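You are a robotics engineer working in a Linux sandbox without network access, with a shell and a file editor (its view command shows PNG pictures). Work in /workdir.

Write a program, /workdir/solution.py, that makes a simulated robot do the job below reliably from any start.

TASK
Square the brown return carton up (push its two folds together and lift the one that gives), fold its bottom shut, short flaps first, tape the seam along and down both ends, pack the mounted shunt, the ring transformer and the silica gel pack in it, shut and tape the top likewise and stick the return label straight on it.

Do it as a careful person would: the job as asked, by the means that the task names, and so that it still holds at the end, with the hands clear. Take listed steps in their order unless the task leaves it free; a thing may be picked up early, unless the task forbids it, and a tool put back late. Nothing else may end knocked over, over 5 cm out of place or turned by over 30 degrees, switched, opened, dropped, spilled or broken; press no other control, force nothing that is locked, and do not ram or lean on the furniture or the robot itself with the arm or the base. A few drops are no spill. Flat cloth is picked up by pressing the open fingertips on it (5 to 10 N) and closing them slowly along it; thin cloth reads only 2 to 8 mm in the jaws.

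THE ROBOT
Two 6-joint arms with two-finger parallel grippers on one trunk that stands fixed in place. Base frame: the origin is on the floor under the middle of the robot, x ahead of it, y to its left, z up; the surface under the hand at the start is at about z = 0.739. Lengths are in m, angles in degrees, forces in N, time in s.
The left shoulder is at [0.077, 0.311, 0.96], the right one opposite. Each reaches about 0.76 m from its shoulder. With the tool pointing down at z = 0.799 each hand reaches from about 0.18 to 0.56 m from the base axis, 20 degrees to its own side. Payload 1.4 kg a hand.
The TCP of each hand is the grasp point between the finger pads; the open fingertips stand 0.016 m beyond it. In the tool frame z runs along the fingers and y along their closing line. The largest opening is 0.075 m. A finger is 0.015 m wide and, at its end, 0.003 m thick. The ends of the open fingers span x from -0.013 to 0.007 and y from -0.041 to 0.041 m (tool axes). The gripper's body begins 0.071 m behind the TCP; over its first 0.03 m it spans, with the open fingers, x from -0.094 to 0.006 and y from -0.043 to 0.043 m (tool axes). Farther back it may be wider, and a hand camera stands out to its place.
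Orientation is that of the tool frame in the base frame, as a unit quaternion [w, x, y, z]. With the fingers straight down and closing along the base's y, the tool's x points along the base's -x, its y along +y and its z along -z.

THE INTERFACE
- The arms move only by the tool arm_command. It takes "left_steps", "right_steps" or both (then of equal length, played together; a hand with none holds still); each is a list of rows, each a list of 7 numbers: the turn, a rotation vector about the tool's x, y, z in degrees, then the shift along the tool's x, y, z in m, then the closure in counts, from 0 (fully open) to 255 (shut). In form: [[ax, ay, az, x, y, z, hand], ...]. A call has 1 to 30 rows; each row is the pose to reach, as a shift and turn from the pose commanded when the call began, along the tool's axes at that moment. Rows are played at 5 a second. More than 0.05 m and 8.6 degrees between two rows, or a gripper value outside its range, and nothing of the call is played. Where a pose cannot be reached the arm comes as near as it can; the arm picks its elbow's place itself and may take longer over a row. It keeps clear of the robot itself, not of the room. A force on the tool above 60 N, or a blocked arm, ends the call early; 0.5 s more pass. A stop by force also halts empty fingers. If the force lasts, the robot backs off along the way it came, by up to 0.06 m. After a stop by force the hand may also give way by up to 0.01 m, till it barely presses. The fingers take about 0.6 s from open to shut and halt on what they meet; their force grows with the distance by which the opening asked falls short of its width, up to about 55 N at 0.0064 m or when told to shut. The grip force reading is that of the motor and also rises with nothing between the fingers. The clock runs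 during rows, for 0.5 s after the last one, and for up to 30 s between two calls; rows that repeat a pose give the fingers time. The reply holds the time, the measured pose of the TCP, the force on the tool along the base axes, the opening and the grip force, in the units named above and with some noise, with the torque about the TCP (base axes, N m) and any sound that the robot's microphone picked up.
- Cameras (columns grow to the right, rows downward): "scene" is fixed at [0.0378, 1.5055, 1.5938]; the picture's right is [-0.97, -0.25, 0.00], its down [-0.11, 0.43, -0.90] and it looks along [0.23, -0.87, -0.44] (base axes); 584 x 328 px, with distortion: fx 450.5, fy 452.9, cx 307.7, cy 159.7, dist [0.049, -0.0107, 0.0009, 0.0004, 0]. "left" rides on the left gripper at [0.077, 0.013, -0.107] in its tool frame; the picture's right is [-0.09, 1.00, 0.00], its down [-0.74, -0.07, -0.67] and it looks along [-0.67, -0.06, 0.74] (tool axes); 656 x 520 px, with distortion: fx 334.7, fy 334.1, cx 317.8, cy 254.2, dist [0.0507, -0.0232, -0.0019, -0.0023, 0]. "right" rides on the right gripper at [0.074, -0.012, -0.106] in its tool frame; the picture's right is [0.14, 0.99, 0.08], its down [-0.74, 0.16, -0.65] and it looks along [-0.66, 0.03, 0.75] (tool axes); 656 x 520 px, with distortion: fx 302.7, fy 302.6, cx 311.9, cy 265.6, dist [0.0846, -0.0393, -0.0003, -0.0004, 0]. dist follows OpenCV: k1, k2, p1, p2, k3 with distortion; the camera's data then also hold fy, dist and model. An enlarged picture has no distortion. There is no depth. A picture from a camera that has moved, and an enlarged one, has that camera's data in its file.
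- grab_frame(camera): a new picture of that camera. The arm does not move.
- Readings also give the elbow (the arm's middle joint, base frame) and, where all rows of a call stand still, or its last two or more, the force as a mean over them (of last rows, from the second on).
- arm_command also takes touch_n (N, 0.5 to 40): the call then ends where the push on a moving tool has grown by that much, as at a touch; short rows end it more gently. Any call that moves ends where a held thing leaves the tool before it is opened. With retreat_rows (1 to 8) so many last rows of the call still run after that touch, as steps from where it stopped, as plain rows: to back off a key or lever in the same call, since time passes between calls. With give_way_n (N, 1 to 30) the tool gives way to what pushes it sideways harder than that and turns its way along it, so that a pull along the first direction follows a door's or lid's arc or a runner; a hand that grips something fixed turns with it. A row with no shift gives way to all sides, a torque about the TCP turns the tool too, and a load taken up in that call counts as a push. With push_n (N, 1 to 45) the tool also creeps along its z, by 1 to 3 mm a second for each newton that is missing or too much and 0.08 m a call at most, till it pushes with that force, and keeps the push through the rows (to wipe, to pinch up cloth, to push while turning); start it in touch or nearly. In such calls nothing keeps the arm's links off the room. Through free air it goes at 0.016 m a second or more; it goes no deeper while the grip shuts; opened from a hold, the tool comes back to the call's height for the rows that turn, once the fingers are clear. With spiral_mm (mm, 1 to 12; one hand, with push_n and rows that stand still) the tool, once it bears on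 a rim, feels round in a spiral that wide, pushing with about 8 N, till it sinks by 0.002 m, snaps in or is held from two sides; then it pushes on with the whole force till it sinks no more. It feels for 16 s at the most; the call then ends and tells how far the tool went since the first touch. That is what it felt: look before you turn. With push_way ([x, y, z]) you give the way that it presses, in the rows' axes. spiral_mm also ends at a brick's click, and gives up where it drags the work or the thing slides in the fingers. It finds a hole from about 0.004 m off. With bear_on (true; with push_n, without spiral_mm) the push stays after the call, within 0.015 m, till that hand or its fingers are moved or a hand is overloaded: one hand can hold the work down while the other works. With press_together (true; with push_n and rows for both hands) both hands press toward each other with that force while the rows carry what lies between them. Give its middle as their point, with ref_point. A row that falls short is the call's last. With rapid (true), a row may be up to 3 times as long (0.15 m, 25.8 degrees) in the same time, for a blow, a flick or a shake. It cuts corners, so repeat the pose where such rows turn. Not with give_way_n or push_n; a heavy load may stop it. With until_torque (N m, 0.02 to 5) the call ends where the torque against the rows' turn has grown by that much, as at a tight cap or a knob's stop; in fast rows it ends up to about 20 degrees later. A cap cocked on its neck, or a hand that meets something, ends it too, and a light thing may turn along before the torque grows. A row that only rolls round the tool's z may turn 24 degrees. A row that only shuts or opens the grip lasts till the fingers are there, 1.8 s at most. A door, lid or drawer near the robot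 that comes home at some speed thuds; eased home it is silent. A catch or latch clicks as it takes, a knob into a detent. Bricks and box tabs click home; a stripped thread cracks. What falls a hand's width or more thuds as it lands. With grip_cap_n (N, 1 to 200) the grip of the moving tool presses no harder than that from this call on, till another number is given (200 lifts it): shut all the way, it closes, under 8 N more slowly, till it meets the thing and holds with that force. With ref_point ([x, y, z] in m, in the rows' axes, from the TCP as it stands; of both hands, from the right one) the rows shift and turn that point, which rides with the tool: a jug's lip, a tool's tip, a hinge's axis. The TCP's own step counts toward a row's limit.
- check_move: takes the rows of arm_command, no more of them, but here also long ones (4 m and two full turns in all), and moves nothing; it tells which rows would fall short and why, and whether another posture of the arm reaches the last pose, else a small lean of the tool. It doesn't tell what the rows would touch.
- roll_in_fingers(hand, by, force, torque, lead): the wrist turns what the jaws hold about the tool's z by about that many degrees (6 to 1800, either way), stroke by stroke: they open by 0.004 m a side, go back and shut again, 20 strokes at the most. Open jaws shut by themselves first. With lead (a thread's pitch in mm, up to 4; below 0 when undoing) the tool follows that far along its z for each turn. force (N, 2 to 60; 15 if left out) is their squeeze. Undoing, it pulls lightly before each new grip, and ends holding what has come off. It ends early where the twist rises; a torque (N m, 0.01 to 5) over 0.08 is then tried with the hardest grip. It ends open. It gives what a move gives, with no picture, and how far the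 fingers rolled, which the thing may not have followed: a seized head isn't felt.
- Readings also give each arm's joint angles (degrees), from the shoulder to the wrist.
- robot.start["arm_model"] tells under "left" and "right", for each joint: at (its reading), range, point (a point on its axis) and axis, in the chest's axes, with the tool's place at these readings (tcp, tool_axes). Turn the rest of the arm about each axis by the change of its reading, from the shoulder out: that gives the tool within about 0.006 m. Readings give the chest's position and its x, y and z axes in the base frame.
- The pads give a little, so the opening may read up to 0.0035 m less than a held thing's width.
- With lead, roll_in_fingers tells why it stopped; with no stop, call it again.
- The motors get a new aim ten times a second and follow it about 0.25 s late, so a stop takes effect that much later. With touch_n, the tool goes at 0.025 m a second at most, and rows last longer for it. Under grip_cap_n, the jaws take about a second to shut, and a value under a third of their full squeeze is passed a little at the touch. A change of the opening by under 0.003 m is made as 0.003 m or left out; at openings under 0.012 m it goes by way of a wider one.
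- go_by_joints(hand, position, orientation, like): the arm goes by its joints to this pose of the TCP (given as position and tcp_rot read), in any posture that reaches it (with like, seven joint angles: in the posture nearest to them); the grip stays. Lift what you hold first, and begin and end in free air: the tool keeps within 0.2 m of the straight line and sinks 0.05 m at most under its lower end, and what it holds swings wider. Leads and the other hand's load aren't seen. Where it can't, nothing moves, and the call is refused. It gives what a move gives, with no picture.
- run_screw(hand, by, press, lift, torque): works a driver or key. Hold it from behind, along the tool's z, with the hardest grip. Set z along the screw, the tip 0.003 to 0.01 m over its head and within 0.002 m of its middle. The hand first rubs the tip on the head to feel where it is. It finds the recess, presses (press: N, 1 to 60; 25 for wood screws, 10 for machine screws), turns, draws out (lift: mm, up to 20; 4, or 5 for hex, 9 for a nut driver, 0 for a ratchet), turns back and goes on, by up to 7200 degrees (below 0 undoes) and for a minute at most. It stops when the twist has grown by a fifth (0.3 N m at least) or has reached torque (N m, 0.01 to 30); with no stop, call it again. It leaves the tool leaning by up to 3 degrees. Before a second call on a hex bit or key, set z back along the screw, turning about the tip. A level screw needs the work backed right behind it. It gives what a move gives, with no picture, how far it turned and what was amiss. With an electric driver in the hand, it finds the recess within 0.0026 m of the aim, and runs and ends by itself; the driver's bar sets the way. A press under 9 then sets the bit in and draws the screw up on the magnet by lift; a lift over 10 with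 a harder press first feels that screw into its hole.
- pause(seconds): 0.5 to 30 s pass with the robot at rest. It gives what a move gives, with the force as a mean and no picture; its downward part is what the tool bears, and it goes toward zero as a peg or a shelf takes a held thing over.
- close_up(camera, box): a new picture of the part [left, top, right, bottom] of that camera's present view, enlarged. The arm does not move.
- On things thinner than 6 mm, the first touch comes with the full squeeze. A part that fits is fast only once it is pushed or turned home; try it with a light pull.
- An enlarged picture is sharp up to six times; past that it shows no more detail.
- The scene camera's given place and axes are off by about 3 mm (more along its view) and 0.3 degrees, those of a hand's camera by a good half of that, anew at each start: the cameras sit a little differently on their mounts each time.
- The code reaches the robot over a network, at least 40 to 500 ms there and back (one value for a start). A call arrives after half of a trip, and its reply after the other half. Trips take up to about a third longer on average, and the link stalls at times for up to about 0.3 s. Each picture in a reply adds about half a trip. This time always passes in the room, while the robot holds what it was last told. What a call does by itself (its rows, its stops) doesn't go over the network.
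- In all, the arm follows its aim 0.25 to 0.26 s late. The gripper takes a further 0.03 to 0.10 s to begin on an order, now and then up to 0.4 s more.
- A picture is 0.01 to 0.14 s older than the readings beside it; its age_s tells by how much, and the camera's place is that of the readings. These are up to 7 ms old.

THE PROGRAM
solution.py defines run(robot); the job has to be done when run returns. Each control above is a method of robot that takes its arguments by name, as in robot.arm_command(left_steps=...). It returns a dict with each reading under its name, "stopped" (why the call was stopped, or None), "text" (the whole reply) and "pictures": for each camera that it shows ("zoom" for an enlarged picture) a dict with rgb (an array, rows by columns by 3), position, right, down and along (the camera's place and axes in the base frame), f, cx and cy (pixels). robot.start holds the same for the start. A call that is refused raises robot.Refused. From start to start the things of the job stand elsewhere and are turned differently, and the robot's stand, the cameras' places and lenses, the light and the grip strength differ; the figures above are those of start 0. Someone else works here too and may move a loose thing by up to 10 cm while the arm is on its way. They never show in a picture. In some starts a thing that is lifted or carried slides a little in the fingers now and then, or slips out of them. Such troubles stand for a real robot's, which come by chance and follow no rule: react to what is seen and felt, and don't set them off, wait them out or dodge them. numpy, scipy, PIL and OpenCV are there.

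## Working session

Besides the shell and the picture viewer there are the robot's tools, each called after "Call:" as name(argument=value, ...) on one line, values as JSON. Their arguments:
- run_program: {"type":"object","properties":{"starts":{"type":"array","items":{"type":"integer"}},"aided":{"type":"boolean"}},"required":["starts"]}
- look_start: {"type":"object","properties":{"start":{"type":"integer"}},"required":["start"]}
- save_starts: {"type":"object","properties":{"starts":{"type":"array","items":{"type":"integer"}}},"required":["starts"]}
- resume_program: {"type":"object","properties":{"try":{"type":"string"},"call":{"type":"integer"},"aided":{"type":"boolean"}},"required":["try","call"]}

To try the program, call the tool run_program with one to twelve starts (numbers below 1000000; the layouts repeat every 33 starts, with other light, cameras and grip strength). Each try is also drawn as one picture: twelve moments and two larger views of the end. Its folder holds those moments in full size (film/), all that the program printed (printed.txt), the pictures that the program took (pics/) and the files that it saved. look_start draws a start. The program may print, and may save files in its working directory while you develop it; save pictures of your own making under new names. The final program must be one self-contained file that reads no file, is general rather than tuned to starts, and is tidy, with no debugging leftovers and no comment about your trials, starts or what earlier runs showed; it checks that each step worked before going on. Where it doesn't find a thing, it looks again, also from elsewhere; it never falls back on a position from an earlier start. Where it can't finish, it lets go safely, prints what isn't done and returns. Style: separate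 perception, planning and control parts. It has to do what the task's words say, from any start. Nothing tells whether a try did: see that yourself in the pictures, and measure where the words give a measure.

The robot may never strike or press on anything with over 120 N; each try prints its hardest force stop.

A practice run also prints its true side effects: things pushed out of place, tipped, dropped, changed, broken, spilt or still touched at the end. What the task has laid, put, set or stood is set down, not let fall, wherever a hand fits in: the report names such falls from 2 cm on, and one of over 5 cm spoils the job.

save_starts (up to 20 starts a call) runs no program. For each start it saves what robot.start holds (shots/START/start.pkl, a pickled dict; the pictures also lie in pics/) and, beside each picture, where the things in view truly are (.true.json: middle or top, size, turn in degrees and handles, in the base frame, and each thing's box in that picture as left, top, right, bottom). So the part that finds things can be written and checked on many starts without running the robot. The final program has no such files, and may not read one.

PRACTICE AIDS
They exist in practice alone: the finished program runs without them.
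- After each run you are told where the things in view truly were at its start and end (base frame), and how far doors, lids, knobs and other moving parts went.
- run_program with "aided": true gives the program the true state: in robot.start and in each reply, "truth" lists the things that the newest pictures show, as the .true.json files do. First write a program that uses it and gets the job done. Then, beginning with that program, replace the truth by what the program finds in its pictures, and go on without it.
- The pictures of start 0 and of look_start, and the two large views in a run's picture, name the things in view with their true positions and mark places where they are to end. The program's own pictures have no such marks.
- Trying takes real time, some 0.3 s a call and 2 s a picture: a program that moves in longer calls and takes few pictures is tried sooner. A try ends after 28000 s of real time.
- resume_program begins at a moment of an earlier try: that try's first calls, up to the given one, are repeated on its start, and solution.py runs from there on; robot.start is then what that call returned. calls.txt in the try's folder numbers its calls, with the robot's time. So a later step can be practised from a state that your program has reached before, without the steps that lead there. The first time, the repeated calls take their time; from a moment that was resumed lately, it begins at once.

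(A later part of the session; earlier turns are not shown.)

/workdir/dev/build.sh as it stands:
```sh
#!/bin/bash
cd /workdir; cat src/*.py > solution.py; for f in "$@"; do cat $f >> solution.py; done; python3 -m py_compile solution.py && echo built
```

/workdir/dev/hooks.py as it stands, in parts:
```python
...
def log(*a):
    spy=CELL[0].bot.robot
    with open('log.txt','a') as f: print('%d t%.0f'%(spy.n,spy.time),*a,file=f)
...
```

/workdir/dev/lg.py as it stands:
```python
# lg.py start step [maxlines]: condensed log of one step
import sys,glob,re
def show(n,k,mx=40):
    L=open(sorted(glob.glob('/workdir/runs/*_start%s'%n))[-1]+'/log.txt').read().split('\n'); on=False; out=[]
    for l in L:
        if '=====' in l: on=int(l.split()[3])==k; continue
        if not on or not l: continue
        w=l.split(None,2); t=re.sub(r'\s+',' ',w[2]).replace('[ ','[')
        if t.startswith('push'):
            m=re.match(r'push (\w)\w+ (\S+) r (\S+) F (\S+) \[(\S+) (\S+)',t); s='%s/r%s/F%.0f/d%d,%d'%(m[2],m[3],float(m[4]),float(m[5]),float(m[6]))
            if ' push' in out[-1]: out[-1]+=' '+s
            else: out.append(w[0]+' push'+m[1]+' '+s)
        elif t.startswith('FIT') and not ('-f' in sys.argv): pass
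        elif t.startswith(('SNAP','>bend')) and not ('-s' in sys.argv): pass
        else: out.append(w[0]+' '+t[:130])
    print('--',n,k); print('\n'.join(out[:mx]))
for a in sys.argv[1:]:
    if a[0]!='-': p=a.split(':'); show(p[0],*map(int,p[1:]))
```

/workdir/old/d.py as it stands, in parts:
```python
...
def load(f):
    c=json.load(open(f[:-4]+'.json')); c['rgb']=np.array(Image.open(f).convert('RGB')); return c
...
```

```bash
cd /workdir; cat src/g_*.py src/h_*.py
```

```text
# ======================================================================== control: soft arms in true coordinates

JOINT_BIAS = np.array([0, .1, .14, 0, 0, 0])
OPEN, SHUT = 0, 255


def friction_band(q):
    """Degrees by which each joint trails its command; friction grows with the weight that a joint bears."""
    reach = 0.26 * (sind(q[1]) + cosd(q[1] + q[2] - 104)) + 0.1 * sind(q[1] + q[2] + q[3])
    return np.array([.34, .55 + 1.4 * abs(reach), .74, .5 + .7 * abs(sind(q[1] + q[2] + q[3])), .68, .6])


def closure(opening):
    return int(np.clip(round(255 * (1 - opening / FULL_OPENING)), 0, 255))


class Step:
    """A tool pose to reach, with the closure and the force that the tool is to exert there (None: as before)."""

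    def __init__(self, pose, grip=None, force=None):
        self.pose, self.grip, self.force = pose, grip, force


class Arm:
    """One arm's state: its readings, the pose it was told, and the true pose and force that this aims at."""

    def __init__(self, hand, model, reply):
        self.hand, self.model, self.q, self.drag = hand, model, None, np.zeros(6)
        self.read(reply)
        self.told, self.aim, self.grip = read_pose(reply, hand), self.q, closure(self.opening)
        self.force, self.spring = np.zeros(3), np.zeros(6)
        self.bearing, self.adrift, self.idle, self.squeeze = False, True, True, 200
        self.carry()

    def carry(self, balls=np.zeros((0, 4)), weight=0.0, middle=np.zeros(3), point=np.zeros(3)):
        """Note what the hand holds: its shape, weight and middle, and the point that it works with (tool frame)."""
        self.load_balls, self.weight, self.middle, self.point = balls, weight, middle, point

    def halt(self, told):
        """A stop of either arm takes the tension out of both."""
        self.told, self.aim, self.force, self.spring, self.adrift = told, self.q, np.zeros(3), np.zeros(6), True

    def read(self, reply):
        pose = read_pose(reply, self.hand)
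        before, self.q = self.q, inverse(self.hand, pose.p, pose.R)
        if before is not None:
            self.drag = np.where(np.abs(self.q - before) > 0.3, np.sign(self.q - before), self.drag)
        self.opening, self.felt = reply[self.hand + '_grip_width'], np.array(reply[self.hand + '_force'])

    @property
    def pose(self):
        return self.model.tool(self.q)

    @property
    def goal(self):
        return self.model.tool(self.aim)

    def told_joints(self):
        return inverse(self.hand, self.told.p, self.told.R)

    def tool_balls(self):
        return np.vstack([gripper_balls(self.opening), self.load_balls])

    def balls(self):
        centres, radii = arm_balls(self.model, self.q[None], self.tool_balls())
        return centres[0], radii

    def keep_out(self):
        """Balls round the arm where it is, and where it has been told to be: the robot keeps the other arm off these."""
        (centres, radii), (told, told_radii) = self.balls(), arm_balls(self.model.as_read(), self.told_joints(), np.zeros((0, 4)))
        return np.vstack([centres, told]), np.concatenate([radii, told_radii])

    def twist(self, q, force, point):
        """How far the joints' springs are wound up by a force at a point of the tool."""
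        p, R, points, axes = self.model.chain(q)
        torque = (np.cross((p + R @ point)[..., None, :] - points, force[..., None, :]) * axes).sum(-1)
        return np.degrees(torque / JOINT_STIFFNESS)

    def exerted(self):
        """The force that the joints' springs put on the working point."""
        per_newton = self.twist(np.tile(self.q, (3, 1)), np.eye(3), self.point).T
        wound = self.told_joints() - self.q + JOINT_BIAS - self.twist(self.q, self.weight * Z, self.middle)
        band = friction_band(self.q)
        return np.linalg.lstsq(per_newton / band[:, None], wound / band - self.drag, rcond=None)[0]

    def sample(self, steps, counts):
        """Joint angles, closures and forces of the rows that lead through these steps."""
        poses, grips, forces, pose, grip, force = [], [], [], self.goal, self.grip, self.force
        for step, count in zip(steps, counts):
            grip = grip if step.grip is None else step.grip
            new_force = force if step.force is None else np.asarray(step.force, float)
            for share in np.arange(1, count + 1) / count:
                poses.append(pose.towards(step.pose, share))
                grips.append(grip)
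                forces.append(force + share * (new_force - force))
            pose, force = step.pose, new_force
        q = self.model.joints(poses)
        if np.any((q < JOINT_LOW) | (q > JOINT_HIGH)):
            raise Failure('a pose is out of the %s arm\'s reach' % self.hand)
        return q, grips, np.array(forces)

    def lead(self, q, forces):
        """Joint angles to ask for, so that the arm gets to q against its friction and exerts these forces."""
        springs = self.twist(q, forces, self.point) + self.twist(q, self.weight * Z, self.middle)
        at = self.aim if self.bearing else self.q
        slack = np.clip(self.told_joints() - self.spring - at + JOINT_BIAS, -friction_band(at), friction_band(at))
        asked = []
        for target in q:
            moves = np.abs(target - at) > 0.12
            slack = np.where(moves, friction_band(target) * np.sign(target - at), 0.75 * slack)
            at = np.where(moves, target, at)
            asked.append(at + slack - JOINT_BIAS)
        return np.clip(asked + springs, JOINT_LOW + 0.3, JOINT_HIGH - 0.3), springs


class Control:
    """Moves the arms and takes pictures."""

    def __init__(self, robot):
        self.robot, self.calibration = robot, Calibration(robot.start)
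        self.arms = {h: Arm(h, self.calibration.arms[h], robot.start) for h in HANDS}
        self.hues, self.sounds = {}, ''

    def __getitem__(self, hand):
        return self.arms[hand]

    def _take(self, reply):
        for arm in self.arms.values():
            arm.read(reply)
        self.sounds += str(reply.get('heard', ''))
        return reply

    def _rows(self, asked, grips):
        """Tool poses for these joint angles, with more rows put in where a step would be too long."""
        rows, last = {h: [] for h in asked}, {h: self[h].told for h in asked}
        poses = {h: [Pose(p, R) for p, R in zip(*forward(h, q)[:2])] for h, q in asked.items()}
        for k in range(len(next(iter(asked.values())))):
            parts = 1 + int(max(max(norm(poses[h][k].p - last[h].p) / 0.048, last[h].angle_to(poses[h][k]) / 8.3)
                                for h in asked))
            for h in asked:
                rows[h] += [(last[h].towards(poses[h][k], (j + 1) / parts), grips[h][k], k) for j in range(parts)]
                last[h] = poses[h][k]
        return rows

    def _play(self, plans, hold=1, **options):
        """Play rows of (joint angles, closures, forces) for one or both hands. Tells whether they ran to the end."""
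        asked, springs, grips = {}, {}, {}
        for h, (q, grip, force) in plans.items():
            asked[h], springs[h] = self[h].lead(q, force)
            grips[h] = grip
        rows = {h: r + r[-1:] * hold for h, r in self._rows(asked, grips).items()}
        for first in range(0, len(next(iter(rows.values()))), 30):
            part = {h: r[first:first + 30] for h, r in rows.items()}
            steps = {h + '_steps': [[*map(float, turn_vector(self[h].told.R.T @ pose.R)),
                                     *map(float, self[h].told.local(pose.p)), int(grip)] for pose, grip, _ in r]
                     for h, r in part.items()}
            before = {h: read_pose_of(arm) for h, arm in self.arms.items()}
            reply = self._take(self.robot.arm_command(**steps, **options))
            short = re.search(r'(\w+) hand out of reach\D*(\d+)', reply['text'])
            for h, r in part.items():
                arm, last = self[h], r[int(short.group(2)) - 1 if short else -1]
                arm.told, arm.grip, k = self._stop_place(arm, r, reply) if reply['stopped'] else last
                arm.aim, arm.force, arm.spring = plans[h][0][k], plans[h][2][k], springs[h][k]
            if reply['stopped']:
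                for h, arm in self.arms.items():
                    arm.halt(arm.told if h in part else before[h])
                if 'touch_n' in options:
                    return False
                raise Failure('a move was stopped: ' + reply['stopped'])
            if short:
                self[short.group(1)].adrift = True
                raise Failure('the %s arm fell short' % short.group(1))
        return True

    @staticmethod
    def _stop_place(arm, rows, reply):
        """After a stop the robot keeps the point of the rows' line that is nearest to where the tool is."""
        found = re.search(r'row (\d+)', reply['stopped'])
        played = rows[:int(found.group(1))] if found else rows
        if 'the measured one' in reply['stopped']:
            return (read_pose(reply, arm.hand), *played[-1][1:])
        at, options = read_pose(reply, arm.hand).p, []
        for before, (pose, grip, k) in zip([arm.told] + [row[0] for row in played], played):
            line = pose.p - before.p
            share = np.clip((at - before.p) @ line / (line @ line + 1e-12), 0, 1)
            options.append((before.towards(pose, share), grip, k))
        return min(options[::-1], key=lambda option: norm(option[0].p - at))

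    def move(self, ways, pace=0.015, hold=1, **options):
        """Move in straight lines, `pace` metres a row. `ways` gives each hand equally many poses or steps."""
        ways = {h: [s if isinstance(s, Step) else Step(s) for s in way] for h, way in ways.items()}
        counts = []
        for h, way in ways.items():
            poses = [self[h].goal] + [s.pose for s in way]
            forces = list(itertools.accumulate([s.force for s in way], lambda a, b: a if b is None else b,
                                               initial=self[h].force))
            counts.append([max(norm(b.p - a.p) / pace, a.angle_to(b) / min(6, 300 * pace), norm(np.subtract(g, f)) / 2, 1)
                           for a, b, f, g in zip(poses, poses[1:], forces, forces[1:])])
        counts = np.ceil(np.max(counts, 0) - 1e-6).astype(int)
        return self._play({h: self[h].sample(way, counts) for h, way in ways.items()}, hold, **options)

    def go(self, hand, *way, **options):
        return self.move({hand: way}, **options)

    def settle(self, hand, pose=None, within=0.0015, tries=3):
        """Go to a pose in free air and correct what is left."""
        pose = pose or self[hand].goal
        for _ in range(tries):
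            if norm(self[hand].pose.p - pose.p) < within and norm(self[hand].goal.p - pose.p) < within:
                break
            self.go(hand, pose, pace=0.006)

    def touch(self, hand, way, distance, force=3.0):
        """Move along a direction until the tool meets something. Tells whether it did."""
        start = self[hand].goal
        self.go(hand, start + 0.005 * way, pace=0.003, hold=0)
        return not self.go(hand, start + distance * way, pace=0.004, hold=0, touch_n=force)

    def follow(self, hand, way):
        """Go along a way given by joint angles."""
        rows = []
        for a, b in zip(way, way[1:]):
            line = forward(hand, np.linspace(a, b, 9))
            length = norm(np.diff(line[0], axis=0)).sum()
            count = int(max(length / 0.036, norm(b - a) / 7.5)) + 1
            rows += list(np.linspace(a, b, count + 1)[1:])
        before = rows[-2] if len(rows) > 1 else way[0]
        rows[-1:] = [before + share * (rows[-1] - before) for share in (0.55, 0.87, 1)]
        arm = self[hand]
        arm.bearing = False
        self.anchor(hand)
        self._play({hand: (np.array(rows), [arm.grip] * len(rows), np.tile(arm.force, (len(rows), 1)))})
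        self.anchor(hand)

    def anchor(self, hand):
        """Make the commanded pose exactly known again, in free air. Where the robot refuses, it is left for later."""
        arm = self[hand]
        if arm.adrift:
            x, y, z, w = (float(c) for c in Rotation.from_matrix(arm.told.R).as_quat())
            with contextlib.suppress(self.robot.Refused):
                self._take(self.robot.go_by_joints(hand=hand, position=[float(c) for c in arm.told.p], orientation=[w, x, y, z]))
                arm.adrift = False

    def grip(self, hand, value, squeeze=200):
        """Set the closure, and the most newtons that the fingers may press with. Gives their opening."""
        arm = self[hand]
        if (value, squeeze) != (arm.grip, arm.squeeze):
            options = {} if squeeze == arm.squeeze else {'grip_cap_n': squeeze}
            arm.grip, arm.squeeze = value, squeeze
            self._take(self.robot.arm_command(**{hand + '_steps': [[0.0] * 6 + [int(value)]] * 3}, **options))
        return arm.opening

    def pause(self, seconds=0.5):
        self._take(self.robot.pause(seconds=seconds))

    def look(self, camera, box=None):
        """A new picture, or an enlarged part of one, with the robot's own parts marked as hidden."""
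        if box is None:
            picture = self.robot.grab_frame(camera=camera)['pictures'][camera]
        else:
            picture = self.robot.close_up(camera=camera, box=[int(c) for c in box])['pictures']['zoom']
        return self.view(camera, picture, box is not None)

    def view(self, camera, picture, enlarged=False):
        joints, given = None, camera_pose(picture)
        if camera == 'scene':
            pose = self.calibration.camera(camera) * self.calibration.scene_given.inverse() * given
        else:
            arm = self[camera]
            tool = read_pose_of(arm) if enlarged else given * arm.model.mount.inverse()
            joints = inverse(camera, tool.p, tool.R)
            pose = self.calibration.camera(camera, joints) * (tool * arm.model.mount).inverse() * given
        view = View(camera, picture, pose, joints)
        for hand, arm in self.arms.items():
            if hand == camera:
                for hull in gripper_hulls(arm.opening):
                    view.hide(arm.model.tool(joints)(hull))
            else:
                view.hide_balls(*arm.balls())
        view.balance(*self.hues.get(camera, ()))
        return view


def read_pose_of(arm):
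    return Pose(*forward(arm.hand, arm.q)[:2])


# ======================================================================== control: getting about and looking round

UNSEEN = (Boxes.between([.2, -1, 0], [1.2, 1, .8]) + Boxes.between([.68, -1, 0], [1.2, 1, 1.03])
          + Boxes.between([.15, -1, 0], [1.2, -.5, 2]))


class Workcell:
    """The robot, with what it knows of the things around it."""

    def __init__(self, robot):
        self.bot, self.things, self.carton, self.packed = Control(robot), {}, None, {}
        self.table, self.fixed, self.doubts = 0.74, UNSEEN, []
        self.desk = self.half_width = self.spot = self.lying_spot = None
        self.rng = np.random.default_rng(1)

    def lay_out(self, desk, half_width, leaflet):
        """Note the table, what stands beside and on it, and the spots where the carton is worked on."""
        self.desk, self.half_width = desk, half_width
        sides = Boxes.between([-.2, -2, -1], [1, -half_width - .01, 2]) + Boxes.between([.3, half_width, -1], [1, 2, 2])
        self.fixed = sides.at(desk) + LEAFLET.at(leaflet)
        edge = desk.p @ desk.R[:, 0] / desk.R[0, 0]
        self.spot, self.lying_spot = (np.array([x + max(0, edge - 0.33), 0, self.table]) for x in (0.43, 0.47))

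    def table_box(self):
        return Boxes.between([-1, -2, 0], [2, 2, self.table])

    def off_table(self):
        return (Boxes.between([-1, -2, -1], [0, 2, 1]) + Boxes.between([-1, self.half_width, -1], [1, 2, 1])).at(self.desk)

    def contents(self):
        return sum(self.packed.values(), Boxes()).at(self.carton.pose)

    def room(self, *ignore):
        parts = {name: thing.boxes() for name, thing in self.things.items() if thing.grip is None}
        parts.update(table=self.table_box(), carton=self.carton.panels if self.carton else Boxes())
        return sum((boxes for name, boxes in parts.items() if name not in ignore), self.fixed)

    def space(self, hand, alone=False):
        arm = self.bot[hand]
        return Space(arm.model, arm.tool_balls(), self.room(), None if alone else self.bot[OTHER[hand]].keep_out())

    def travel(self, hand, pose):
        goal = self.bot[hand].model.joints([pose])[0]
        if joint_margin(goal) < -6:
            raise Failure('a pose is out of the %s arm\'s reach' % hand)
        self.take_posture(hand, goal)

    def take_posture(self, hand, goal):
        """Go to these joint angles by a free way. The other arm makes room if it is idle."""
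        arm, other = self.bot[hand], self.bot[OTHER[hand]]
        arm.idle = False
        line = arm_balls(arm.model, np.linspace(arm.q, goal, 12)[2:], arm.tool_balls())
        if other.idle and ball_gaps(line, other.balls()).min() < 0.06:
            self.rest(other.hand)
        self.bot.follow(hand, self.space(hand).find_way(arm.q, goal))

    def rest(self, *hands):
        for hand in hands:
            pose = Pose([0.25, 0.37 * SIDE[hand], 1.04], DOWN)
            if norm(self.bot[hand].goal.p - pose.p) > 0.01:
                self.travel(hand, pose)
            self.bot[hand].idle = True

    def outlooks(self, hand, target, distances, lowest, tilts):
        """Joint angles at which this hand's camera has a free view of a point, its lines of sight and their tilts."""
        model, other = self.bot[hand].model, self.bot[OTHER[hand]]
        limits = np.transpose([(0, 360), (lowest, 90), distances, (0, 360), tilts])
        around, up, far, spin, tilt = self.rng.uniform(*limits, (5000, 5)).T
        toward = rot(Z, around) @ rot(Y, -up)
        lines = far[:, None] * toward[..., 0]
        q = model.joints(Pose(target + lines, toward @ frame(-X, x=Y) @ rot(Z, spin) @ rot(X, -tilt)) * model.mount.inverse())
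        good = np.flatnonzero(joint_margin(q) > 6)
        good = good[self.space(hand, alone=other.idle).clearance(q[good]) > 0.04]
        if self.carton and norm((target - self.carton.middle)[:2]) > 0.15:
            good = good[self.carton.panels.distance(target + np.linspace(0.2 * lines[good], lines[good], 12)).min(0) > 0.04]
        if not len(good):
            raise Failure('the %s camera cannot get a view' % hand)
        return q[good], lines[good], tilt[good]

    def watch(self, hand, target, distance, way=Z):
        """A picture of a point, taken as nearly as is handy from this distance and direction."""
        arm = self.bot[hand]
        q, lines, tilt = self.outlooks(hand, target, (0.85 * distance, 1.3 * distance), 25, (14, 25))
        fitness = unit(lines) @ unit(way) - np.abs(norm(lines) - distance) + tilt / 150 - norm(q - arm.q) / 1500
        self.take_posture(hand, q[fitness.argmax()])
        arm.idle = True
        return self.bot.look(hand)

    def find_flat(self):
        """Look for the flat carton, from one side after the other."""
        near = np.array([0.45, 0.03, self.table])
        for hand, way in itertools.product(HANDS, (Z, Z - 0.5 * X, Z + 0.5 * Y)):
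            self.rest(OTHER[hand])
            view = self.watch(hand, near, 0.47, way)
            pose = find_flat_carton(view, self.table, near)
            if pose is not None:
                self.carton = Carton(pose)
                return
            card = view.on_plane(np.argwhere(view.card * view.free > 0.8)[::9, ::-1], self.table)
            card = card[norm(card - near) < 0.35]
            near = np.median(card, 0) if len(card) > 200 else near
        raise Failure('the carton was not found')

    def calibrate(self, count=7):
        """Find the arms' and cameras' errors from pictures of the flat carton in many postures. Gives those pictures."""
        calibration, views = self.bot.calibration, []
        calibration.sightings = []
        for hand in HANDS:
            self.rest(OTHER[hand])
            views.append(self.watch(hand, self.carton.middle, 0.47))
            self.bot.hues[hand] = views[-1].grey, views[-1].tint
            for q in varied_postures(self.outlooks(hand, self.carton.middle, (0.3, 0.4), 35, (12, 18))[0], self.bot[hand].q, count, 4):
                self.take_posture(hand, q)
                views.append(self.bot.look(hand))
                if calibration.sight(views[-1], self.carton.pose):
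                    self.carton = Carton(calibration.solve(self.carton.pose))
                if calibration.count(hand) == count:
                    break
            if calibration.count(hand) < count - 1:
                raise Failure('the pictures of the flat carton disagree')
        self.table = self.carton.pose.p[2] - CARD / 2
        for view in views:
            view.pose = calibration.camera(view.camera, view.joints)
        return views

    def survey(self):
        """Find the carton, the robot's own errors, the table and all loose things."""
        for hand in HANDS:
            self.bot.anchor(hand)
            self.bot.grip(hand, SHUT)
        self.things, self.carton, self.bot.hues, self.fixed = {}, None, {}, UNSEEN
        self.find_flat()
        views = self.calibrate()
        for hand in ('right', 'left'):
            views += [self.watch(hand, self.carton.middle * [0, 1, 1] + [x, y * SIDE[hand], 0], 0.42)
                      for x, y in ((0.58, 0.3), (0.46, 0.45))]
            self.rest(hand)
        desk, half_width = find_table(views, np.array([*self.carton.middle[:2], self.table]))
        self.lay_out(desk, half_width, find_leaflet(views, desk))
        for name in (GUN, LABEL) + GOODS:
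            self.things[name] = self.search(name, views)

    def search(self, name, views=()):
        """Find a thing on its side of the table, with more pictures from elsewhere as long as it doesn't show."""
        hand, views = BUILDS[name].hand, list(views)
        middle, taken = self.desk([0.25, 0.33 * SIDE[hand], 0]), self.room(name, 'table')
        for x, y in ((0, 0), (0.1, -0.15), (0.1, 0.12), (-0.1, 0.12), (-0.1, -0.15)):
            sighting = find_thing(name, views, self.table, middle, 0.36, taken)
            near = sighting.pose.p if sighting else middle + [x, y * SIDE[hand], 0]
            views.append(self.watch(hand, near, 0.3))
            sighting = find_thing(name, views[-1:], self.table, near, 0.03 if sighting else 0.25, taken)
            if sighting:
                return Thing(name, sighting.pose, sighting.scale)
        raise Failure('the %s was not found' % name)

    def see(self, thing):
        """Find a thing anew."""
        view = self.watch(thing.hand, thing.pose.p, 0.32)
        sighting = find_thing(thing.name, [view], self.table, thing.pose.p, 0.14, self.room(thing.name, 'table'))
        thing.pose, thing.lost = (sighting or self.search(thing.name)).pose, False

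    def glance(self, thing):
        """Tell from where the hand is whether a thing still lies in its place, and note that more exactly."""
        sighting = confirm_thing(thing, self.bot.look(thing.hand))
        if sighting is None or norm(sighting.pose.p - thing.pose.p) > 0.02 or sighting.pose.angle_to(thing.pose) > 15:
            return False
        thing.pose = sighting.pose
        return True

    def carton_view(self, hand):
        target = np.array([*self.carton.middle[:2], self.carton.panels.corners()[..., 2].max() - 0.05])
        return self.watch(hand, target, 0.42, [-0.25, 0.65 * SIDE[hand], 0.72])

    def see_carton(self):
        """Fit the carton's state to new pictures, and give those. It may have slid, or be in one of the states in `doubts`."""
        for _ in range(3):
            views, guesses = [self.carton_view(hand) for hand in HANDS], [self.carton] + self.doubts
            carton, share = locate_carton(views, guesses)
            if share > 0.45 and norm((carton.middle - self.carton.middle)[:2]) < 0.09:
                self.carton, self.doubts = carton, []
                return views
            self.carton, *self.doubts = [carton] * int(share > 0.45) + [g.moved(g.slide(carton.middle, 0.0)) for g in guesses]
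        raise Failure('the carton was not found')

    def expect(self, carton):
        """Look at the carton after work that should have left it in this state."""
        self.carton, self.doubts = carton, [self.carton] + [doubt for doubt in self.doubts if doubt is not carton]
        return self.see_carton()

    def check_carton(self, hand):
        """Make sure from where a hand is that the carton is still in its place."""
        carton, fit = fit_carton([self.bot.look(hand)], self.carton, 0.008, 2.0, 3.0)
        if fit.count > 30 and (fit.share < 0.35 or norm(carton.middle - self.carton.middle) > 0.015):
            raise Failure('the carton has moved')
```

```bash
cd /workdir; sed -n '/^class Carton/,/^class Build/p' src/b_*.py | head -130; cat dev/e1.py; cat dev/b.sh; cat dev/ed.py
```

```text
class Carton:
    """The pose of the carton's front wall, how far its walls are opened, and the angles of its flaps."""

    def __init__(self, pose, opening=2.0, flaps=np.zeros(8)):
        self.pose, self.opening, self.flaps = pose, opening, np.array(flaps, float)
        self.panels = carton_panels(opening, flaps).at(pose)
        self.middle = self.panels.C[:4].mean(0)
        self.upper_end = None if abs(pose.R[2, 1]) < 0.7 else int(pose.R[2, 1] > 0)

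    def moved(self, motion):
        return Carton(motion * self.pose, self.opening, self.flaps)

    def slide(self, place, turn):
        """The level motion that turns the carton and brings its middle over a place."""
        return Pose().turned(rot(Z, turn), self.middle) + (place - self.middle) * [1, 1, 0]

    def resting(self, table):
        return self.moved(Pose((table - self.panels.corners()[..., 2].min()) * Z))

    def can_shear(self):
        return self.opening > 20 and self.flaps[0] < 75

    def sheared(self, opening):
        other = Carton(self.pose, opening, self.flaps)
        return other.moved(other.slide(self.middle, 0.0))

    def squared(self, side):
        """The same with its walls square and this one in its place."""
        square = Carton(self.pose, 90, self.flaps)
        return square.moved(Pose(self.panels.C[side] - square.panels.C[side]))

    def folded(self, sides, angle):
        """The same with these flaps of the upper end at another angle."""
        flaps = self.flaps.copy()
        flaps[4 * self.upper_end + np.array(sides)] = angle
        return Carton(self.pose, self.opening, flaps)

    def upper_flaps(self):
        return self.flaps[4 * self.upper_end:][:4]

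    def standing_sides(self):
        return [side for side in (0, 2) if self.upper_flaps()[side] < 25]

    def outward(self, side):
        return -self.panels.R[side, :, 2]

    def side(self, way, among=range(4)):
        return max(among, key=lambda k: self.outward(k) @ way)

    def lid(self, yaw):
        """The middle of the upper end, with x along the seam as near as possible to a heading."""
        x = self.pose.R[:, 0] * np.sign(cosd(heading(self.pose.R[:, 0]) - yaw))
        return Pose(self.middle + HALF_HEIGHT[0] * Z, frame(Z, x=x))


SHUNT, RING, SILICA, GUN, LABEL = 'mounted shunt', 'ring transformer', 'silica gel pack', 'tape gun', 'return label'
GOODS = (SHUNT, RING, SILICA)
ROLLER = np.array([.1415, -.0505, 0])


def ring_of_balls(x, y, z, radius, ball):
    return [[x + radius * cosd(a), y + radius * sind(a), z, ball] for a in range(0, 360, 60)]


class Build:



LIMIT=3600
SNAP={'open_walls','hold_shut','up_the_wall','down_the_wall','cut','tip_over'}
def extra(cell):
    def held(tag):
        def f(r,n,*a,**k):
            for t in cell.things.values():
                if t.grip is not None and not DRY:
                    v=cell.bot.look(t.hand); P=true_thing(cell,t.name,v.n); E=cell.bot[t.hand].pose*t.grip.inverse()
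                    log('HELD',tag,t.name,P and (E.local(P.p)*1e3).round())
        return f
    spy_on(globals(),'pick',held('pick')); spy_on(globals(),'hold_shut',held('hold')); spy_on(Taping,'cut',held('cut'))
    def went(r,n,b,h,*a,**k):
        if not DRY and [f.name for f in traceback.extract_stack() if f.name!='w'][-2]=='stick_label': b.look(h); snap('labs',at=b[h].pose.p,r=.15)
    spy_on(Control,'go',went)
    spy_on(globals(),'set_down',lambda r,n,c,t,*a: any(f.name=='pack' for f in traceback.extract_stack()) and log('INSIDE',c.watch('left',carton_floor(c).p,.36).n))
#!/bin/bash
cd /workdir; dev/build.sh dev/hooks.py dev/e1.py >/dev/null && [ -n "$1" ] && OMP_NUM_THREADS=1 OPENBLAS_NUM_THREADS=1 python3 dev/dry.py "$@"; true
import glob
def sub(f,a,b,n=1):
    f=f if '/' in f else glob.glob('/workdir/src/%s_*.py'%f)[0]
    s=open(f).read(); assert a in s,(f,a); open(f,'w').write(s.replace(a,b) if n==0 else s.replace(a,b,n))
def redef(f,name,new):
    "replace a def/class (top level or method) by name"
    import re
    f=glob.glob('/workdir/src/%s_*.py'%f)[0]; L=open(f).read().split('\n')
    i=[k for k,l in enumerate(L) if re.match(r'\s*(def|class) %s\b'%name,l)]; assert len(i)==1,(name,i); i=i[0]
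    ind=len(L[i])-len(L[i].lstrip()); j=i+1
    while j<len(L) and (not L[j].strip() or len(L[j])-len(L[j].lstrip())>ind): j+=1
    if new.strip():
        while not L[j-1].strip(): j-=1
    open(f,'w').write('\n'.join(L[:i]+(new.strip('\n').split('\n') if new.strip() else [])+L[j:]))
```

```bash
cd /workdir; ls runs | tail -12; python3 dev/lg.py 41:0:60 | cut -c1-220; cat dev/hooks.py | head -150
```

```text
065_start44
065_start57
066_start0
066_start1
067_start34
067_start35
067_start37
067_start38
067_start41
067_start42
067_start44
067_start57
-- 41 0
8 FLAT ERR [7 -47 -6] r [-0.2 -0. 1.4] op 0.0 fl [0 0 0 0 0 0 0 0]
49 CAL 14 ERR [-1 7 -3] r [-0.1 -0. 1.8] op 0.0 fl [0 0 0 0 0 0 0 0]
53 >let_go
54 >let_go
55 >let_go
56 >let_go


# ---- dev hooks
import pickle, io, os, time, traceback, sys
np.set_printoptions(precision=3,suppress=True,linewidth=190)
DRY=__name__=='sol'; CELL=[None]; RESUME={}; STOP_AFTER=99; LIMIT=1e9; SNAP=set(); TRIES=None; KEEP=[]
def log(*a):
    spy=CELL[0].bot.robot
    with open('log.txt','a') as f: print('%d t%.0f'%(spy.n,spy.time),*a,file=f)
class Spy:
    def __init__(s,robot):
        s.r=robot; s.start=robot.start; s.Refused=robot.Refused; s.truth={}; s.fresh={}; s.n=0; s.log=[]; s.time=0; s.said={}; s.note(robot.start)
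        s.scene=robot.start.get('pictures',{}).get('scene')
    def note(s,o):
        if o.get('truth') is not None and o.get('pictures'):
            s.fresh={t['name'].replace('brown return carton ',''):dict(t,n=s.n) for t in o['truth']}; s.truth.update(s.fresh)
        s.time=o.get('time',s.time)
        if not s.n: return o
        for k in o:
            if k not in('text','pictures','truth','stopped') and not k.startswith(('left_','right_','chest','time','arm_model','taken')) and 'allow a turn' not in k and 'of its own' not in k and 'stopped in row' not in k and 'stops so far' not in k: log('NOTE',k[:100],str(o[k])[:120])
        if o.get('stopped'): log('STOP',o['stopped'][:150])
        return o
    def __getattr__(s,k):
        f=getattr(s.r,k)
        def g(**kw):
            if s.time>LIMIT: raise RuntimeError('time limit')
            s.n+=1; o=s.note(f(**kw)); s.log.append((s.n,k,[x.name for x in traceback.extract_stack() if x.name not in('g','w','run','attempt')][-7:],kw,{a:b for a,b in o.items() if a not in('pictures','truth')})); return o
        return g
class _P(pickle.Pickler):
    def persistent_id(s,o):
        if isinstance(o,Spy): return '@robot'
        if isinstance(o,Build): return '#'+[k for k,b in BUILDS.items() if b is o][0]
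        if isinstance(o,type) and globals().get(o.__name__) is o and o.__module__==Spy.__module__: return o.__name__
def dump(o,name):
    with open(name,'wb') as f: _P(f).dump(o)
def undump(path,spy=None):
    class U(pickle.Unpickler):
        def persistent_load(s,k): return spy if k=='@robot' else BUILDS[k[1:]] if k[0]=='#' else globals()[k]
    return U(open(path,'rb')).load()
def checkpoint(cell,k):
    spy=cell.bot.robot; cell.bot.pause(0.5); dump((cell,k,spy.truth,spy.n,spy.scene),'%d.ckpt'%k)
    pickle.dump(spy.log,open('log.pkl','wb'))
    with open('ckpts.txt','a') as f: print(k,spy.n,spy.time,*cell.bot['left'].q,*cell.bot['right'].q,file=f)
PANEL_NAMES=['brown return carton','right wall','back wall','left wall']+[w+' '+e+' flap' for e in('bottom','top') for w in('front','right','back','left')]
TRUE_NAME={GUN:'red tape gun'}
def true_carton(cell,since=0):
    spy=cell.bot.robot; F={k:t for k,t in spy.truth.items() if t['n']>=since}
    ks=[i for i,k in enumerate(PANEL_NAMES) if k in F]
    if len(ks)<3: return None
    op=[F[k]['now'] if k!='back wall' else 180-F[k]['now'] for k in PANEL_NAMES[1:4] if k in F]; op=op[0] if op else spy.truth['left wall']['now']
    fl=np.array([spy.truth.get(k,{}).get('now',0.) for k in PANEL_NAMES[4:]]); A=carton_panels(op,fl).C[ks]; B=np.array([F[PANEL_NAMES[i]]['centre'] for i in ks])
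    R=Rotation.align_vectors(B-B.mean(0),A-A.mean(0))[0].as_matrix()
    return Carton(getattr(cell,'gauge',Pose())*Pose(B.mean(0)-R@A.mean(0),R),op,fl)
def true_thing(cell,name,since=0):
    T=cell.bot.robot.truth.get(TRUE_NAME.get(name,name))
    if not T or T['n']<since: return None
    P=getattr(cell,'gauge',Pose())*Pose(T['centre'],rot(Z,T['yaw']))
    return P*Pose(-.008*Y) if name==RING else P
def cs(c): return '%s yaw %.0f up %s op %.0f fl %s'%(c.middle.round(3),heading(c.pose.R[:,0]),c.upper_end,c.opening,c.flaps.round().astype(int))
def cerr(c,t): return 'no truth' if t is None else 'ERR %s r %s op %.1f fl %s'%(((c.middle-t.middle)*1e3).round().astype(int),turn_vector(c.pose.R@t.pose.R.T).round(1),c.opening-t.opening,(c.flaps-t.flaps).round().astype(int))
def terr(cell,name,pose,since):
    t=true_thing(cell,name,since); return 'no truth' if t is None else 'ERR %s %.1f'%(((pose.p-t.p)*1e3).round()[:2],wrap(heading(pose.R[:,0])-heading(t.R[:,0]),180 if name in(SHUNT,SILICA) else 360))
def slim(v): return dict(camera=v.camera,jpg=cv2.imencode('.png',v.rgb)[1],f=v.f,c=v.c,dist=v.dist,pose=v.pose,free=cv2.imencode('.png',v.free)[1],grey=v.grey,tint=v.tint,joints=v.joints)
def fat(d):
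    v=View(d['camera'],dict(rgb=cv2.imdecode(d['jpg'],1),f=d['f'][0],fy=d['f'][1],cx=d['c'][0],cy=d['c'][1],dist=d['dist']),d['pose'],d['joints']); v.free=cv2.imdecode(d['free'],0); v.balance(d['grey'],d['tint']); return v
def snap(tag,at=None,r=.25,cam='scene'):
    cell=CELL[0]; spy=cell.bot.robot
    if DRY: return
    if cam=='scene':
        c=spy.scene; v=View('scene',c,camera_pose(c)); p=cell.carton.middle+.03*Z if at is None else at; H,W=c['rgb'].shape[:2]
        u,w=v.project(p); k=min(W/2-1,(H/2-1)/.7,c['f']/v.depth(p)*r); u=np.clip(u,k,W-1-k); w=np.clip(w,k*.7,H-1-k*.7)
        o=spy.close_up(camera='scene',box=[int(a) for a in(u-k,w-k*.7,u+k,w+k*.7)])['pictures']['zoom']
    else: o=spy.grab_frame(camera=cam)['pictures'][cam]
    cv2.imwrite('snap_%04d_%s.jpg'%(spy.n,tag),o['rgb'][...,::-1]); t=true_carton(cell,spy.n); log('SNAP',tag,cs(t) if t else '')
def spy_on(owner,name,after=None,before=None):
    f=owner[name] if isinstance(owner,dict) else getattr(owner,name)
    def w(*a,**k):
        n=CELL[0].bot.robot.n+1
        if before: before(*a,**k)
        try: r=f(*a,**k)
        except Failure as e: log('FAIL',name,e); raise
        if after: after(r,n,*a,**k)
        if name in SNAP: snap(name)
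        return r
    if isinstance(owner,dict): owner[name]=w
    else: setattr(owner,name,w)
def install():
    G=globals()
    def looked(v,n,bot,cam,box=None):
        v.n=n
        if not DRY: dump((slim(v),CELL[0].carton,true_carton(CELL[0],n),{k:true_thing(CELL[0],k,n) for k in BUILDS},{h:(bot[h].pose,bot[h].opening) for h in HANDS},CELL[0].things),'view_%04d.pkl'%n)
    spy_on(Control,'look',looked)
    def gauge(r,n,cell,*a):
        cell.gauge=Pose(); t=true_carton(cell)
        if t: cell.gauge=cell.carton.pose*t.pose.inverse()
        log('CAL',len(cell.bot.calibration.sightings),cerr(cell.carton,t))
    if not DRY: spy_on(Workcell,'calibrate',gauge)
    spy_on(Workcell,'lay_out',lambda r,n,c,d,h,l:log('DESK',d.p,heading(d.R[:,0]),h,'leaflet',l.p))
    spy_on(G,'find_flat_carton',lambda r,n,*a:log('FLAT',r and cerr(Carton(r),true_carton(CELL[0]))))
    spy_on(G,'fit_carton',lambda r,n,views,*a,**k:log('FIT',[v.n for v in views],'%.2f/%d'%(r[1].share,r[1].count),cerr(r[0],true_carton(CELL[0],views[0].n))))
    spy_on(Workcell,'see_carton',lambda r,n,c,*a,**k:log('CARTON',cs(c.carton)))
    def sighted(tag,name,s,views): log(tag,name,[v.n for v in views[-2:]],s and '%s %.0f m %.2f v %.2f s %.2f %s'%(s.pose.p[:2],heading(s.pose.R[:,0]),s.match,s.visible,s.scale,terr(CELL[0],name,s.pose,0)))
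    spy_on(G,'find_thing',lambda r,n,name,views,*a:name==FLAT or sighted('FIND',name,r,views))
    spy_on(G,'confirm_thing',lambda r,n,t,v:sighted('GLANCE',t.name,r,[v]))
    spy_on(G,'taped_share',lambda r,n,*a:log('TAPED',r))
    spy_on(Control,'grip',lambda r,n,b,h,v,*a:v==SHUT and r>.001 and log('GRIP',h,r))
    spy_on(G,'best_of',lambda r,n,p,what:log('PLAN',what,r[0].margins[0].round(),[x for x in r[1:] if isinstance(x,str)]))
    spy_on(G,'best_pair',lambda r,n,o,*a:log('PAIR',traceback.extract_stack()[-3].name,*[o[h].margins[r[h]].round() for h in HANDS],'gap %.0f'%(1e3*o['right'].gap)))
    spy_on(G,'plan_parking',lambda r,n,c,t,*a:log('PARK',t.name,r[1].p[:2],round(heading(r[1].R[:,0]))))
    def descent(r,n,c,h,pose,w):
        f=carton_floor(c); t=[t for t in c.things.values() if t.grip is not None][0]; P=pose*t.grip.inverse(); b=t.balls(); ce,ra=arm_balls(c.bot[h].model,c.bot[h].model.joints(r),gripper_balls(w))
        log('PACK',f.local(P.p)*1e3,'z',pose.R[:,2]@f.R,'tilt %.0f beside %.0f'%(np.degrees(np.arccos(min(1,P.R[2,2]))),1e3*min(1,(c.contents().distance(P(b[:,:3]))-b[:,3]).min())),'gaps',(1e3*(carton_walls(c).distance(ce)-ra).min(1)).round(),'m %.0f'%joint_margin(c.bot[h].model.joints(r)).min())
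    spy_on(G,'plan_descent',descent)
    spy_on(G,'plan_flat_place',lambda r,n,c:log('FLATPLACE',c.carton.pose.p[:2],round(heading(c.carton.pose.R[:,0])),r.pose.p[:2],round(heading(r.pose.R[:,0]))))
    if not DRY: spy_on(Push,'read',lambda r,n,p,arm,d:log(' push',arm.hand,'%.0f r %.0f F %.1f'%(r[0],r[1]*1e3,norm(arm.force)),np.round(np.multiply(d,1e3))))
    def rolled(r,n,t,*a,**k): arm=t.bot['right']; log(' roll',a[:3],(t.seam.local(arm.pose(arm.point))*1e3).round(),(arm.exerted()@t.seam.R).round(1))
    if not DRY: spy_on(Taping,'roll',rolled)
    def went(r,n,b,h,*a,**k):
        if any(f.name=='height_at' for f in traceback.extract_stack()): log(' pin',(CELL[0].carton.pose.local(b[h].pose(TIP))*1e3).round(1))
    spy_on(Control,'go',went); spy_on(G,'slide',lambda r,n,c,w,f:log(' slid',r*1e3,[(x[-2].p-x[1].p)*1e3 for x in w.values()]))
    for name in 'pick put pull drag_flat open_walls carry_by_flap tip_over bend hold_shut steady set_down let_go press_label pinch approach'.split():
        spy_on(G,name,before=None if name in('pinch','approach') else lambda *a,name=name,**k:log('>'+name,*[x.name if isinstance(x,Thing) else x for x in a if isinstance(x,(str,Thing))]))
    for name in('up_the_wall','along_the_seam','down_the_wall','cut'): spy_on(Taping,name)
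def run(robot):
    spy=Spy(robot); first=0; t0=time.time(); cell=None
    if robot.start['time']>1:
        q=np.concatenate([inverse(h,read_pose(robot.start,h).p,read_pose(robot.start,h).R) for h in HANDS]); import glob
        c=[(norm(np.array(l.split()[3:],float)-q)+abs(float(l.split()[2])-robot.start['time'])/50,f[:-9]+l.split()[0]+'.ckpt') for f in sorted(glob.glob('/workdir/runs/*/ckpts.txt')) for l in open(f)]
        cell,first,truth,spy.n,spy.scene=undump(min(c)[1],spy); spy.truth={**truth,**spy.truth}; cell.bot._take(robot.start); print('RESUME',min(c))
    CELL[0]=cell=cell or Workcell(spy); install(); extra(cell)
    try:
        for k in range(first,min(len(STEPS),STOP_AFTER+1)):
            log('=====',k,STEPS[k][0])
            if not attempt(cell,*STEPS[k]):
                print('FAILED',k,STEPS[k][0]); attempt(cell,'let go',let_go)
                if k not in(6,7,8,12): break
            checkpoint(cell,k+1)
        else: print('DONE')
    except Exception as e:
        print('ERROR',repr(e),[(f.name,f.lineno) for f in traceback.extract_tb(e.__traceback__) if f.name!='w'][1:9])
    print('real %.0f cpu %.0f'%(time.time()-t0,time.process_time())); pickle.dump(spy.log,open('log.pkl','wb'))
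def extra(cell): pass
```

```bash
cd /workdir; cat runs/067_start41/log.txt | cut -c1-200; cat runs/067_start41/printed.txt; sed -n 1,80p dev/d.py; python3 - <<'E'
import pickle
L=pickle.load(open('/workdir/runs/067_start41/log.pkl','rb'))
for n,k,st,kw,o in L[-10:]:
    print(n,k,st,o.get('right_joint angles'),o.get('right_position'),o['text'][:100] if k=='arm_command' else '')
E
```

```text
0 t0 ===== 0 find the things
8 t17 FLAT ERR [  7 -47  -6] r [-0.2 -0.   1.4] op 0.0 fl [0 0 0 0 0 0 0 0]
49 t120 CAL 14 ERR [-1  7 -3] r [-0.1 -0.   1.8] op 0.0 fl [0 0 0 0 0 0 0 0]
53 t127 >let_go
54 t129 >let_go
55 t131 >let_go
56 t132 >let_go
Trouble while trying to find the things: a pose is out of the right arm's reach.
Trouble while trying to find the things: a pose is out of the right arm's reach.
Trouble while trying to find the things: a pose is out of the right arm's reach.
Trouble while trying to find the things: a pose is out of the right arm's reach.
FAILED 0 find the things
real 119 cpu 11
import sys,glob,json,pickle,time
from PIL import Image
exec(''.join(open(f).read() for f in sorted(glob.glob('/workdir/src/*.py'))))
exec(open('/workdir/dev/hooks.py').read())
def loadpic(f):
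    c=json.load(open(f[:-4]+'.json')); c['rgb']=np.array(Image.open(f).convert('RGB')); return c
def save(im,f='/workdir/dev/m.png'): Image.fromarray(im).save(f)
def truth(n):
    T={}
    for f in glob.glob(f'/workdir/shots/{n}/pics/*.true.json'):
        d=json.load(open(f)); d=d.get('things',d) if isinstance(d,dict) else d
        for t in d: T[t['name'].replace('brown return carton ','')]=t
    return T
def mont(ims,cols,sc=1):
    ims=[cv2.resize(i,None,fx=sc,fy=sc,interpolation=cv2.INTER_AREA if sc<1 else cv2.INTER_CUBIC) for i in ims]
    h=max(i.shape[0] for i in ims);w=max(i.shape[1] for i in ims); M=np.zeros((-(-len(ims)//cols)*h,cols*w,3),np.uint8)
    for k,i in enumerate(ims): r,c=divmod(k,cols); M[r*h:r*h+i.shape[0],c*w:c*w+i.shape[1]]=i
    save(M)
def start_views(n):
    class R: start=pickle.load(open(f'/workdir/shots/{n}/start.pkl','rb'))
    b=Control(R); return b,{c:b.view(c,R.start['pictures'][c]) for c in('scene','left','right')}
def rd(n,run='*'): return sorted(glob.glob('/workdir/runs/%s_start%d'%(run,n)))[-1]
def V(n,k,run='*'):
    "view, believed carton, true carton, true things, arms, things"
    d=undump(sorted(glob.glob('/workdir/runs/%s_start%d/view_%04d.pkl'%(run,n,k)))[-1]); return (fat(d[0]),*d[1:])
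def draw(im,v,boxes,col=(0,255,0)):
    for c in boxes.corners():
        if v.depth(c).min()>.02:
            p=v.project(c).astype(int)
            for i,j in itertools.combinations(range(8),2):
                if bin(i^j).count('1')==1 and (i&1 or boxes.H[:,2].max()>.003): cv2.line(im,tuple(map(int,p[i])),tuple(map(int,p[j])),col,1)
    return im
def tag(im,t): im=np.ascontiguousarray(im); cv2.putText(im,str(t),(4,30),0,1,(255,255,0),2); return im
def calls(n,a,b,run='*'):
    for k,st,kw,o in [(l[0],l[2],l[3],l[4]) for l in pickle.load(open(rd(n,run)+'/log.pkl','rb')) if a<=l[0]<=b and 'left_position' in l[4]]:
        print(k,[s for s in st if s not in('_play','move','go','<lambda>')][-1],*['%s %s F%s w%.0f'%(h[0].upper() if h+'_steps' in kw else h[0],(np.array(o[h+'_position'])*1e3).round().astype(int),np.round(o[h+'_force']).astype(int),o[h+'_grip_width']*1e3) for h in HANDS],o.get('heard',''))
def tolds(n,run='*'):
    "call -> (told poses, reply)"
    T={}; out={}
    for k,f,st,kw,o in pickle.load(open(rd(n,run)+'/log.pkl','rb')):
        if f=='go_by_joints': w,x,y,z=kw['orientation']; T[kw['hand']]=Pose(kw['position'],Rotation.from_quat([x,y,z,w]).as_matrix())
        rows={h:Pose.row([T[h]*Pose(r[3:6],turn_matrix(r[:3])) for r in kw[h+'_steps']]) for h in T if h+'_steps' in kw}
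        T.update({h:r[-1] for h,r in rows.items()}); out[k]=(dict(T),o,rows)
    return out
48 arm_command ['_run_code', '<module>', 'survey', 'calibrate', 'take_posture', 'follow', '_play'] [75.0, 27.1, 0.0, 90.6, 41.9, 110.0, -24.5] [0.2418, 0.0917, 0.91] time: 119.5
left_position: [0.2577, 0.3676, 1.0436]
left_tcp_rot: [0.037, 0.001, 0.999, 0.017]
left_
49 grab_frame ['_run_module_as_main', '_run_code', '<module>', 'survey', 'calibrate', 'look'] None None 
50 arm_command ['_run_code', '<module>', 'survey', 'watch', 'take_posture', 'follow', '_play'] [40.6, 23.4, 0.0, 79.2, 70.7, 113.9, -104.8] [0.4425, -0.1118, 1.0016] time: 124.5
left_position: [0.2577, 0.3676, 1.0436]
left_tcp_rot: [0.037, 0.001, 0.999, 0.017]
left_
51 grab_frame ['_run_module_as_main', '_run_code', '<module>', 'survey', 'watch', 'look'] None None 
52 arm_command ['_run_code', '<module>', 'survey', 'watch', 'take_posture', 'follow', '_play'] [28.6, 7.1, 0.0, 92.2, 80.9, 110.2, -96.9] [0.3781, -0.2388, 1.026] time: 127.1
left_position: [0.2577, 0.3676, 1.0436]
left_tcp_rot: [0.037, 0.001, 0.999, 0.017]
left_
53 grab_frame ['_run_module_as_main', '_run_code', '<module>', 'survey', 'watch', 'look'] None None 
54 pause ['_run_module_as_main', '_run_code', '<module>', 'let_go', 'pause'] [28.6, 7.1, 0.0, 92.2, 80.9, 110.2, -96.9] [0.3781, -0.2388, 1.026] 
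55 pause ['_run_module_as_main', '_run_code', '<module>', 'let_go', 'pause'] [28.6, 7.1, 0.0, 92.2, 80.9, 110.2, -96.9] [0.3781, -0.2388, 1.026] 
56 pause ['_run_module_as_main', '_run_code', '<module>', 'let_go', 'pause'] [28.6, 7.1, 0.0, 92.2, 80.9, 110.2, -96.9] [0.3781, -0.2388, 1.026] 
57 pause ['_run_module_as_main', '_run_code', '<module>', 'let_go', 'pause'] [28.6, 7.1, 0.0, 92.2, 80.9, 110.2, -96.9] [0.3781, -0.2388, 1.026] 
```

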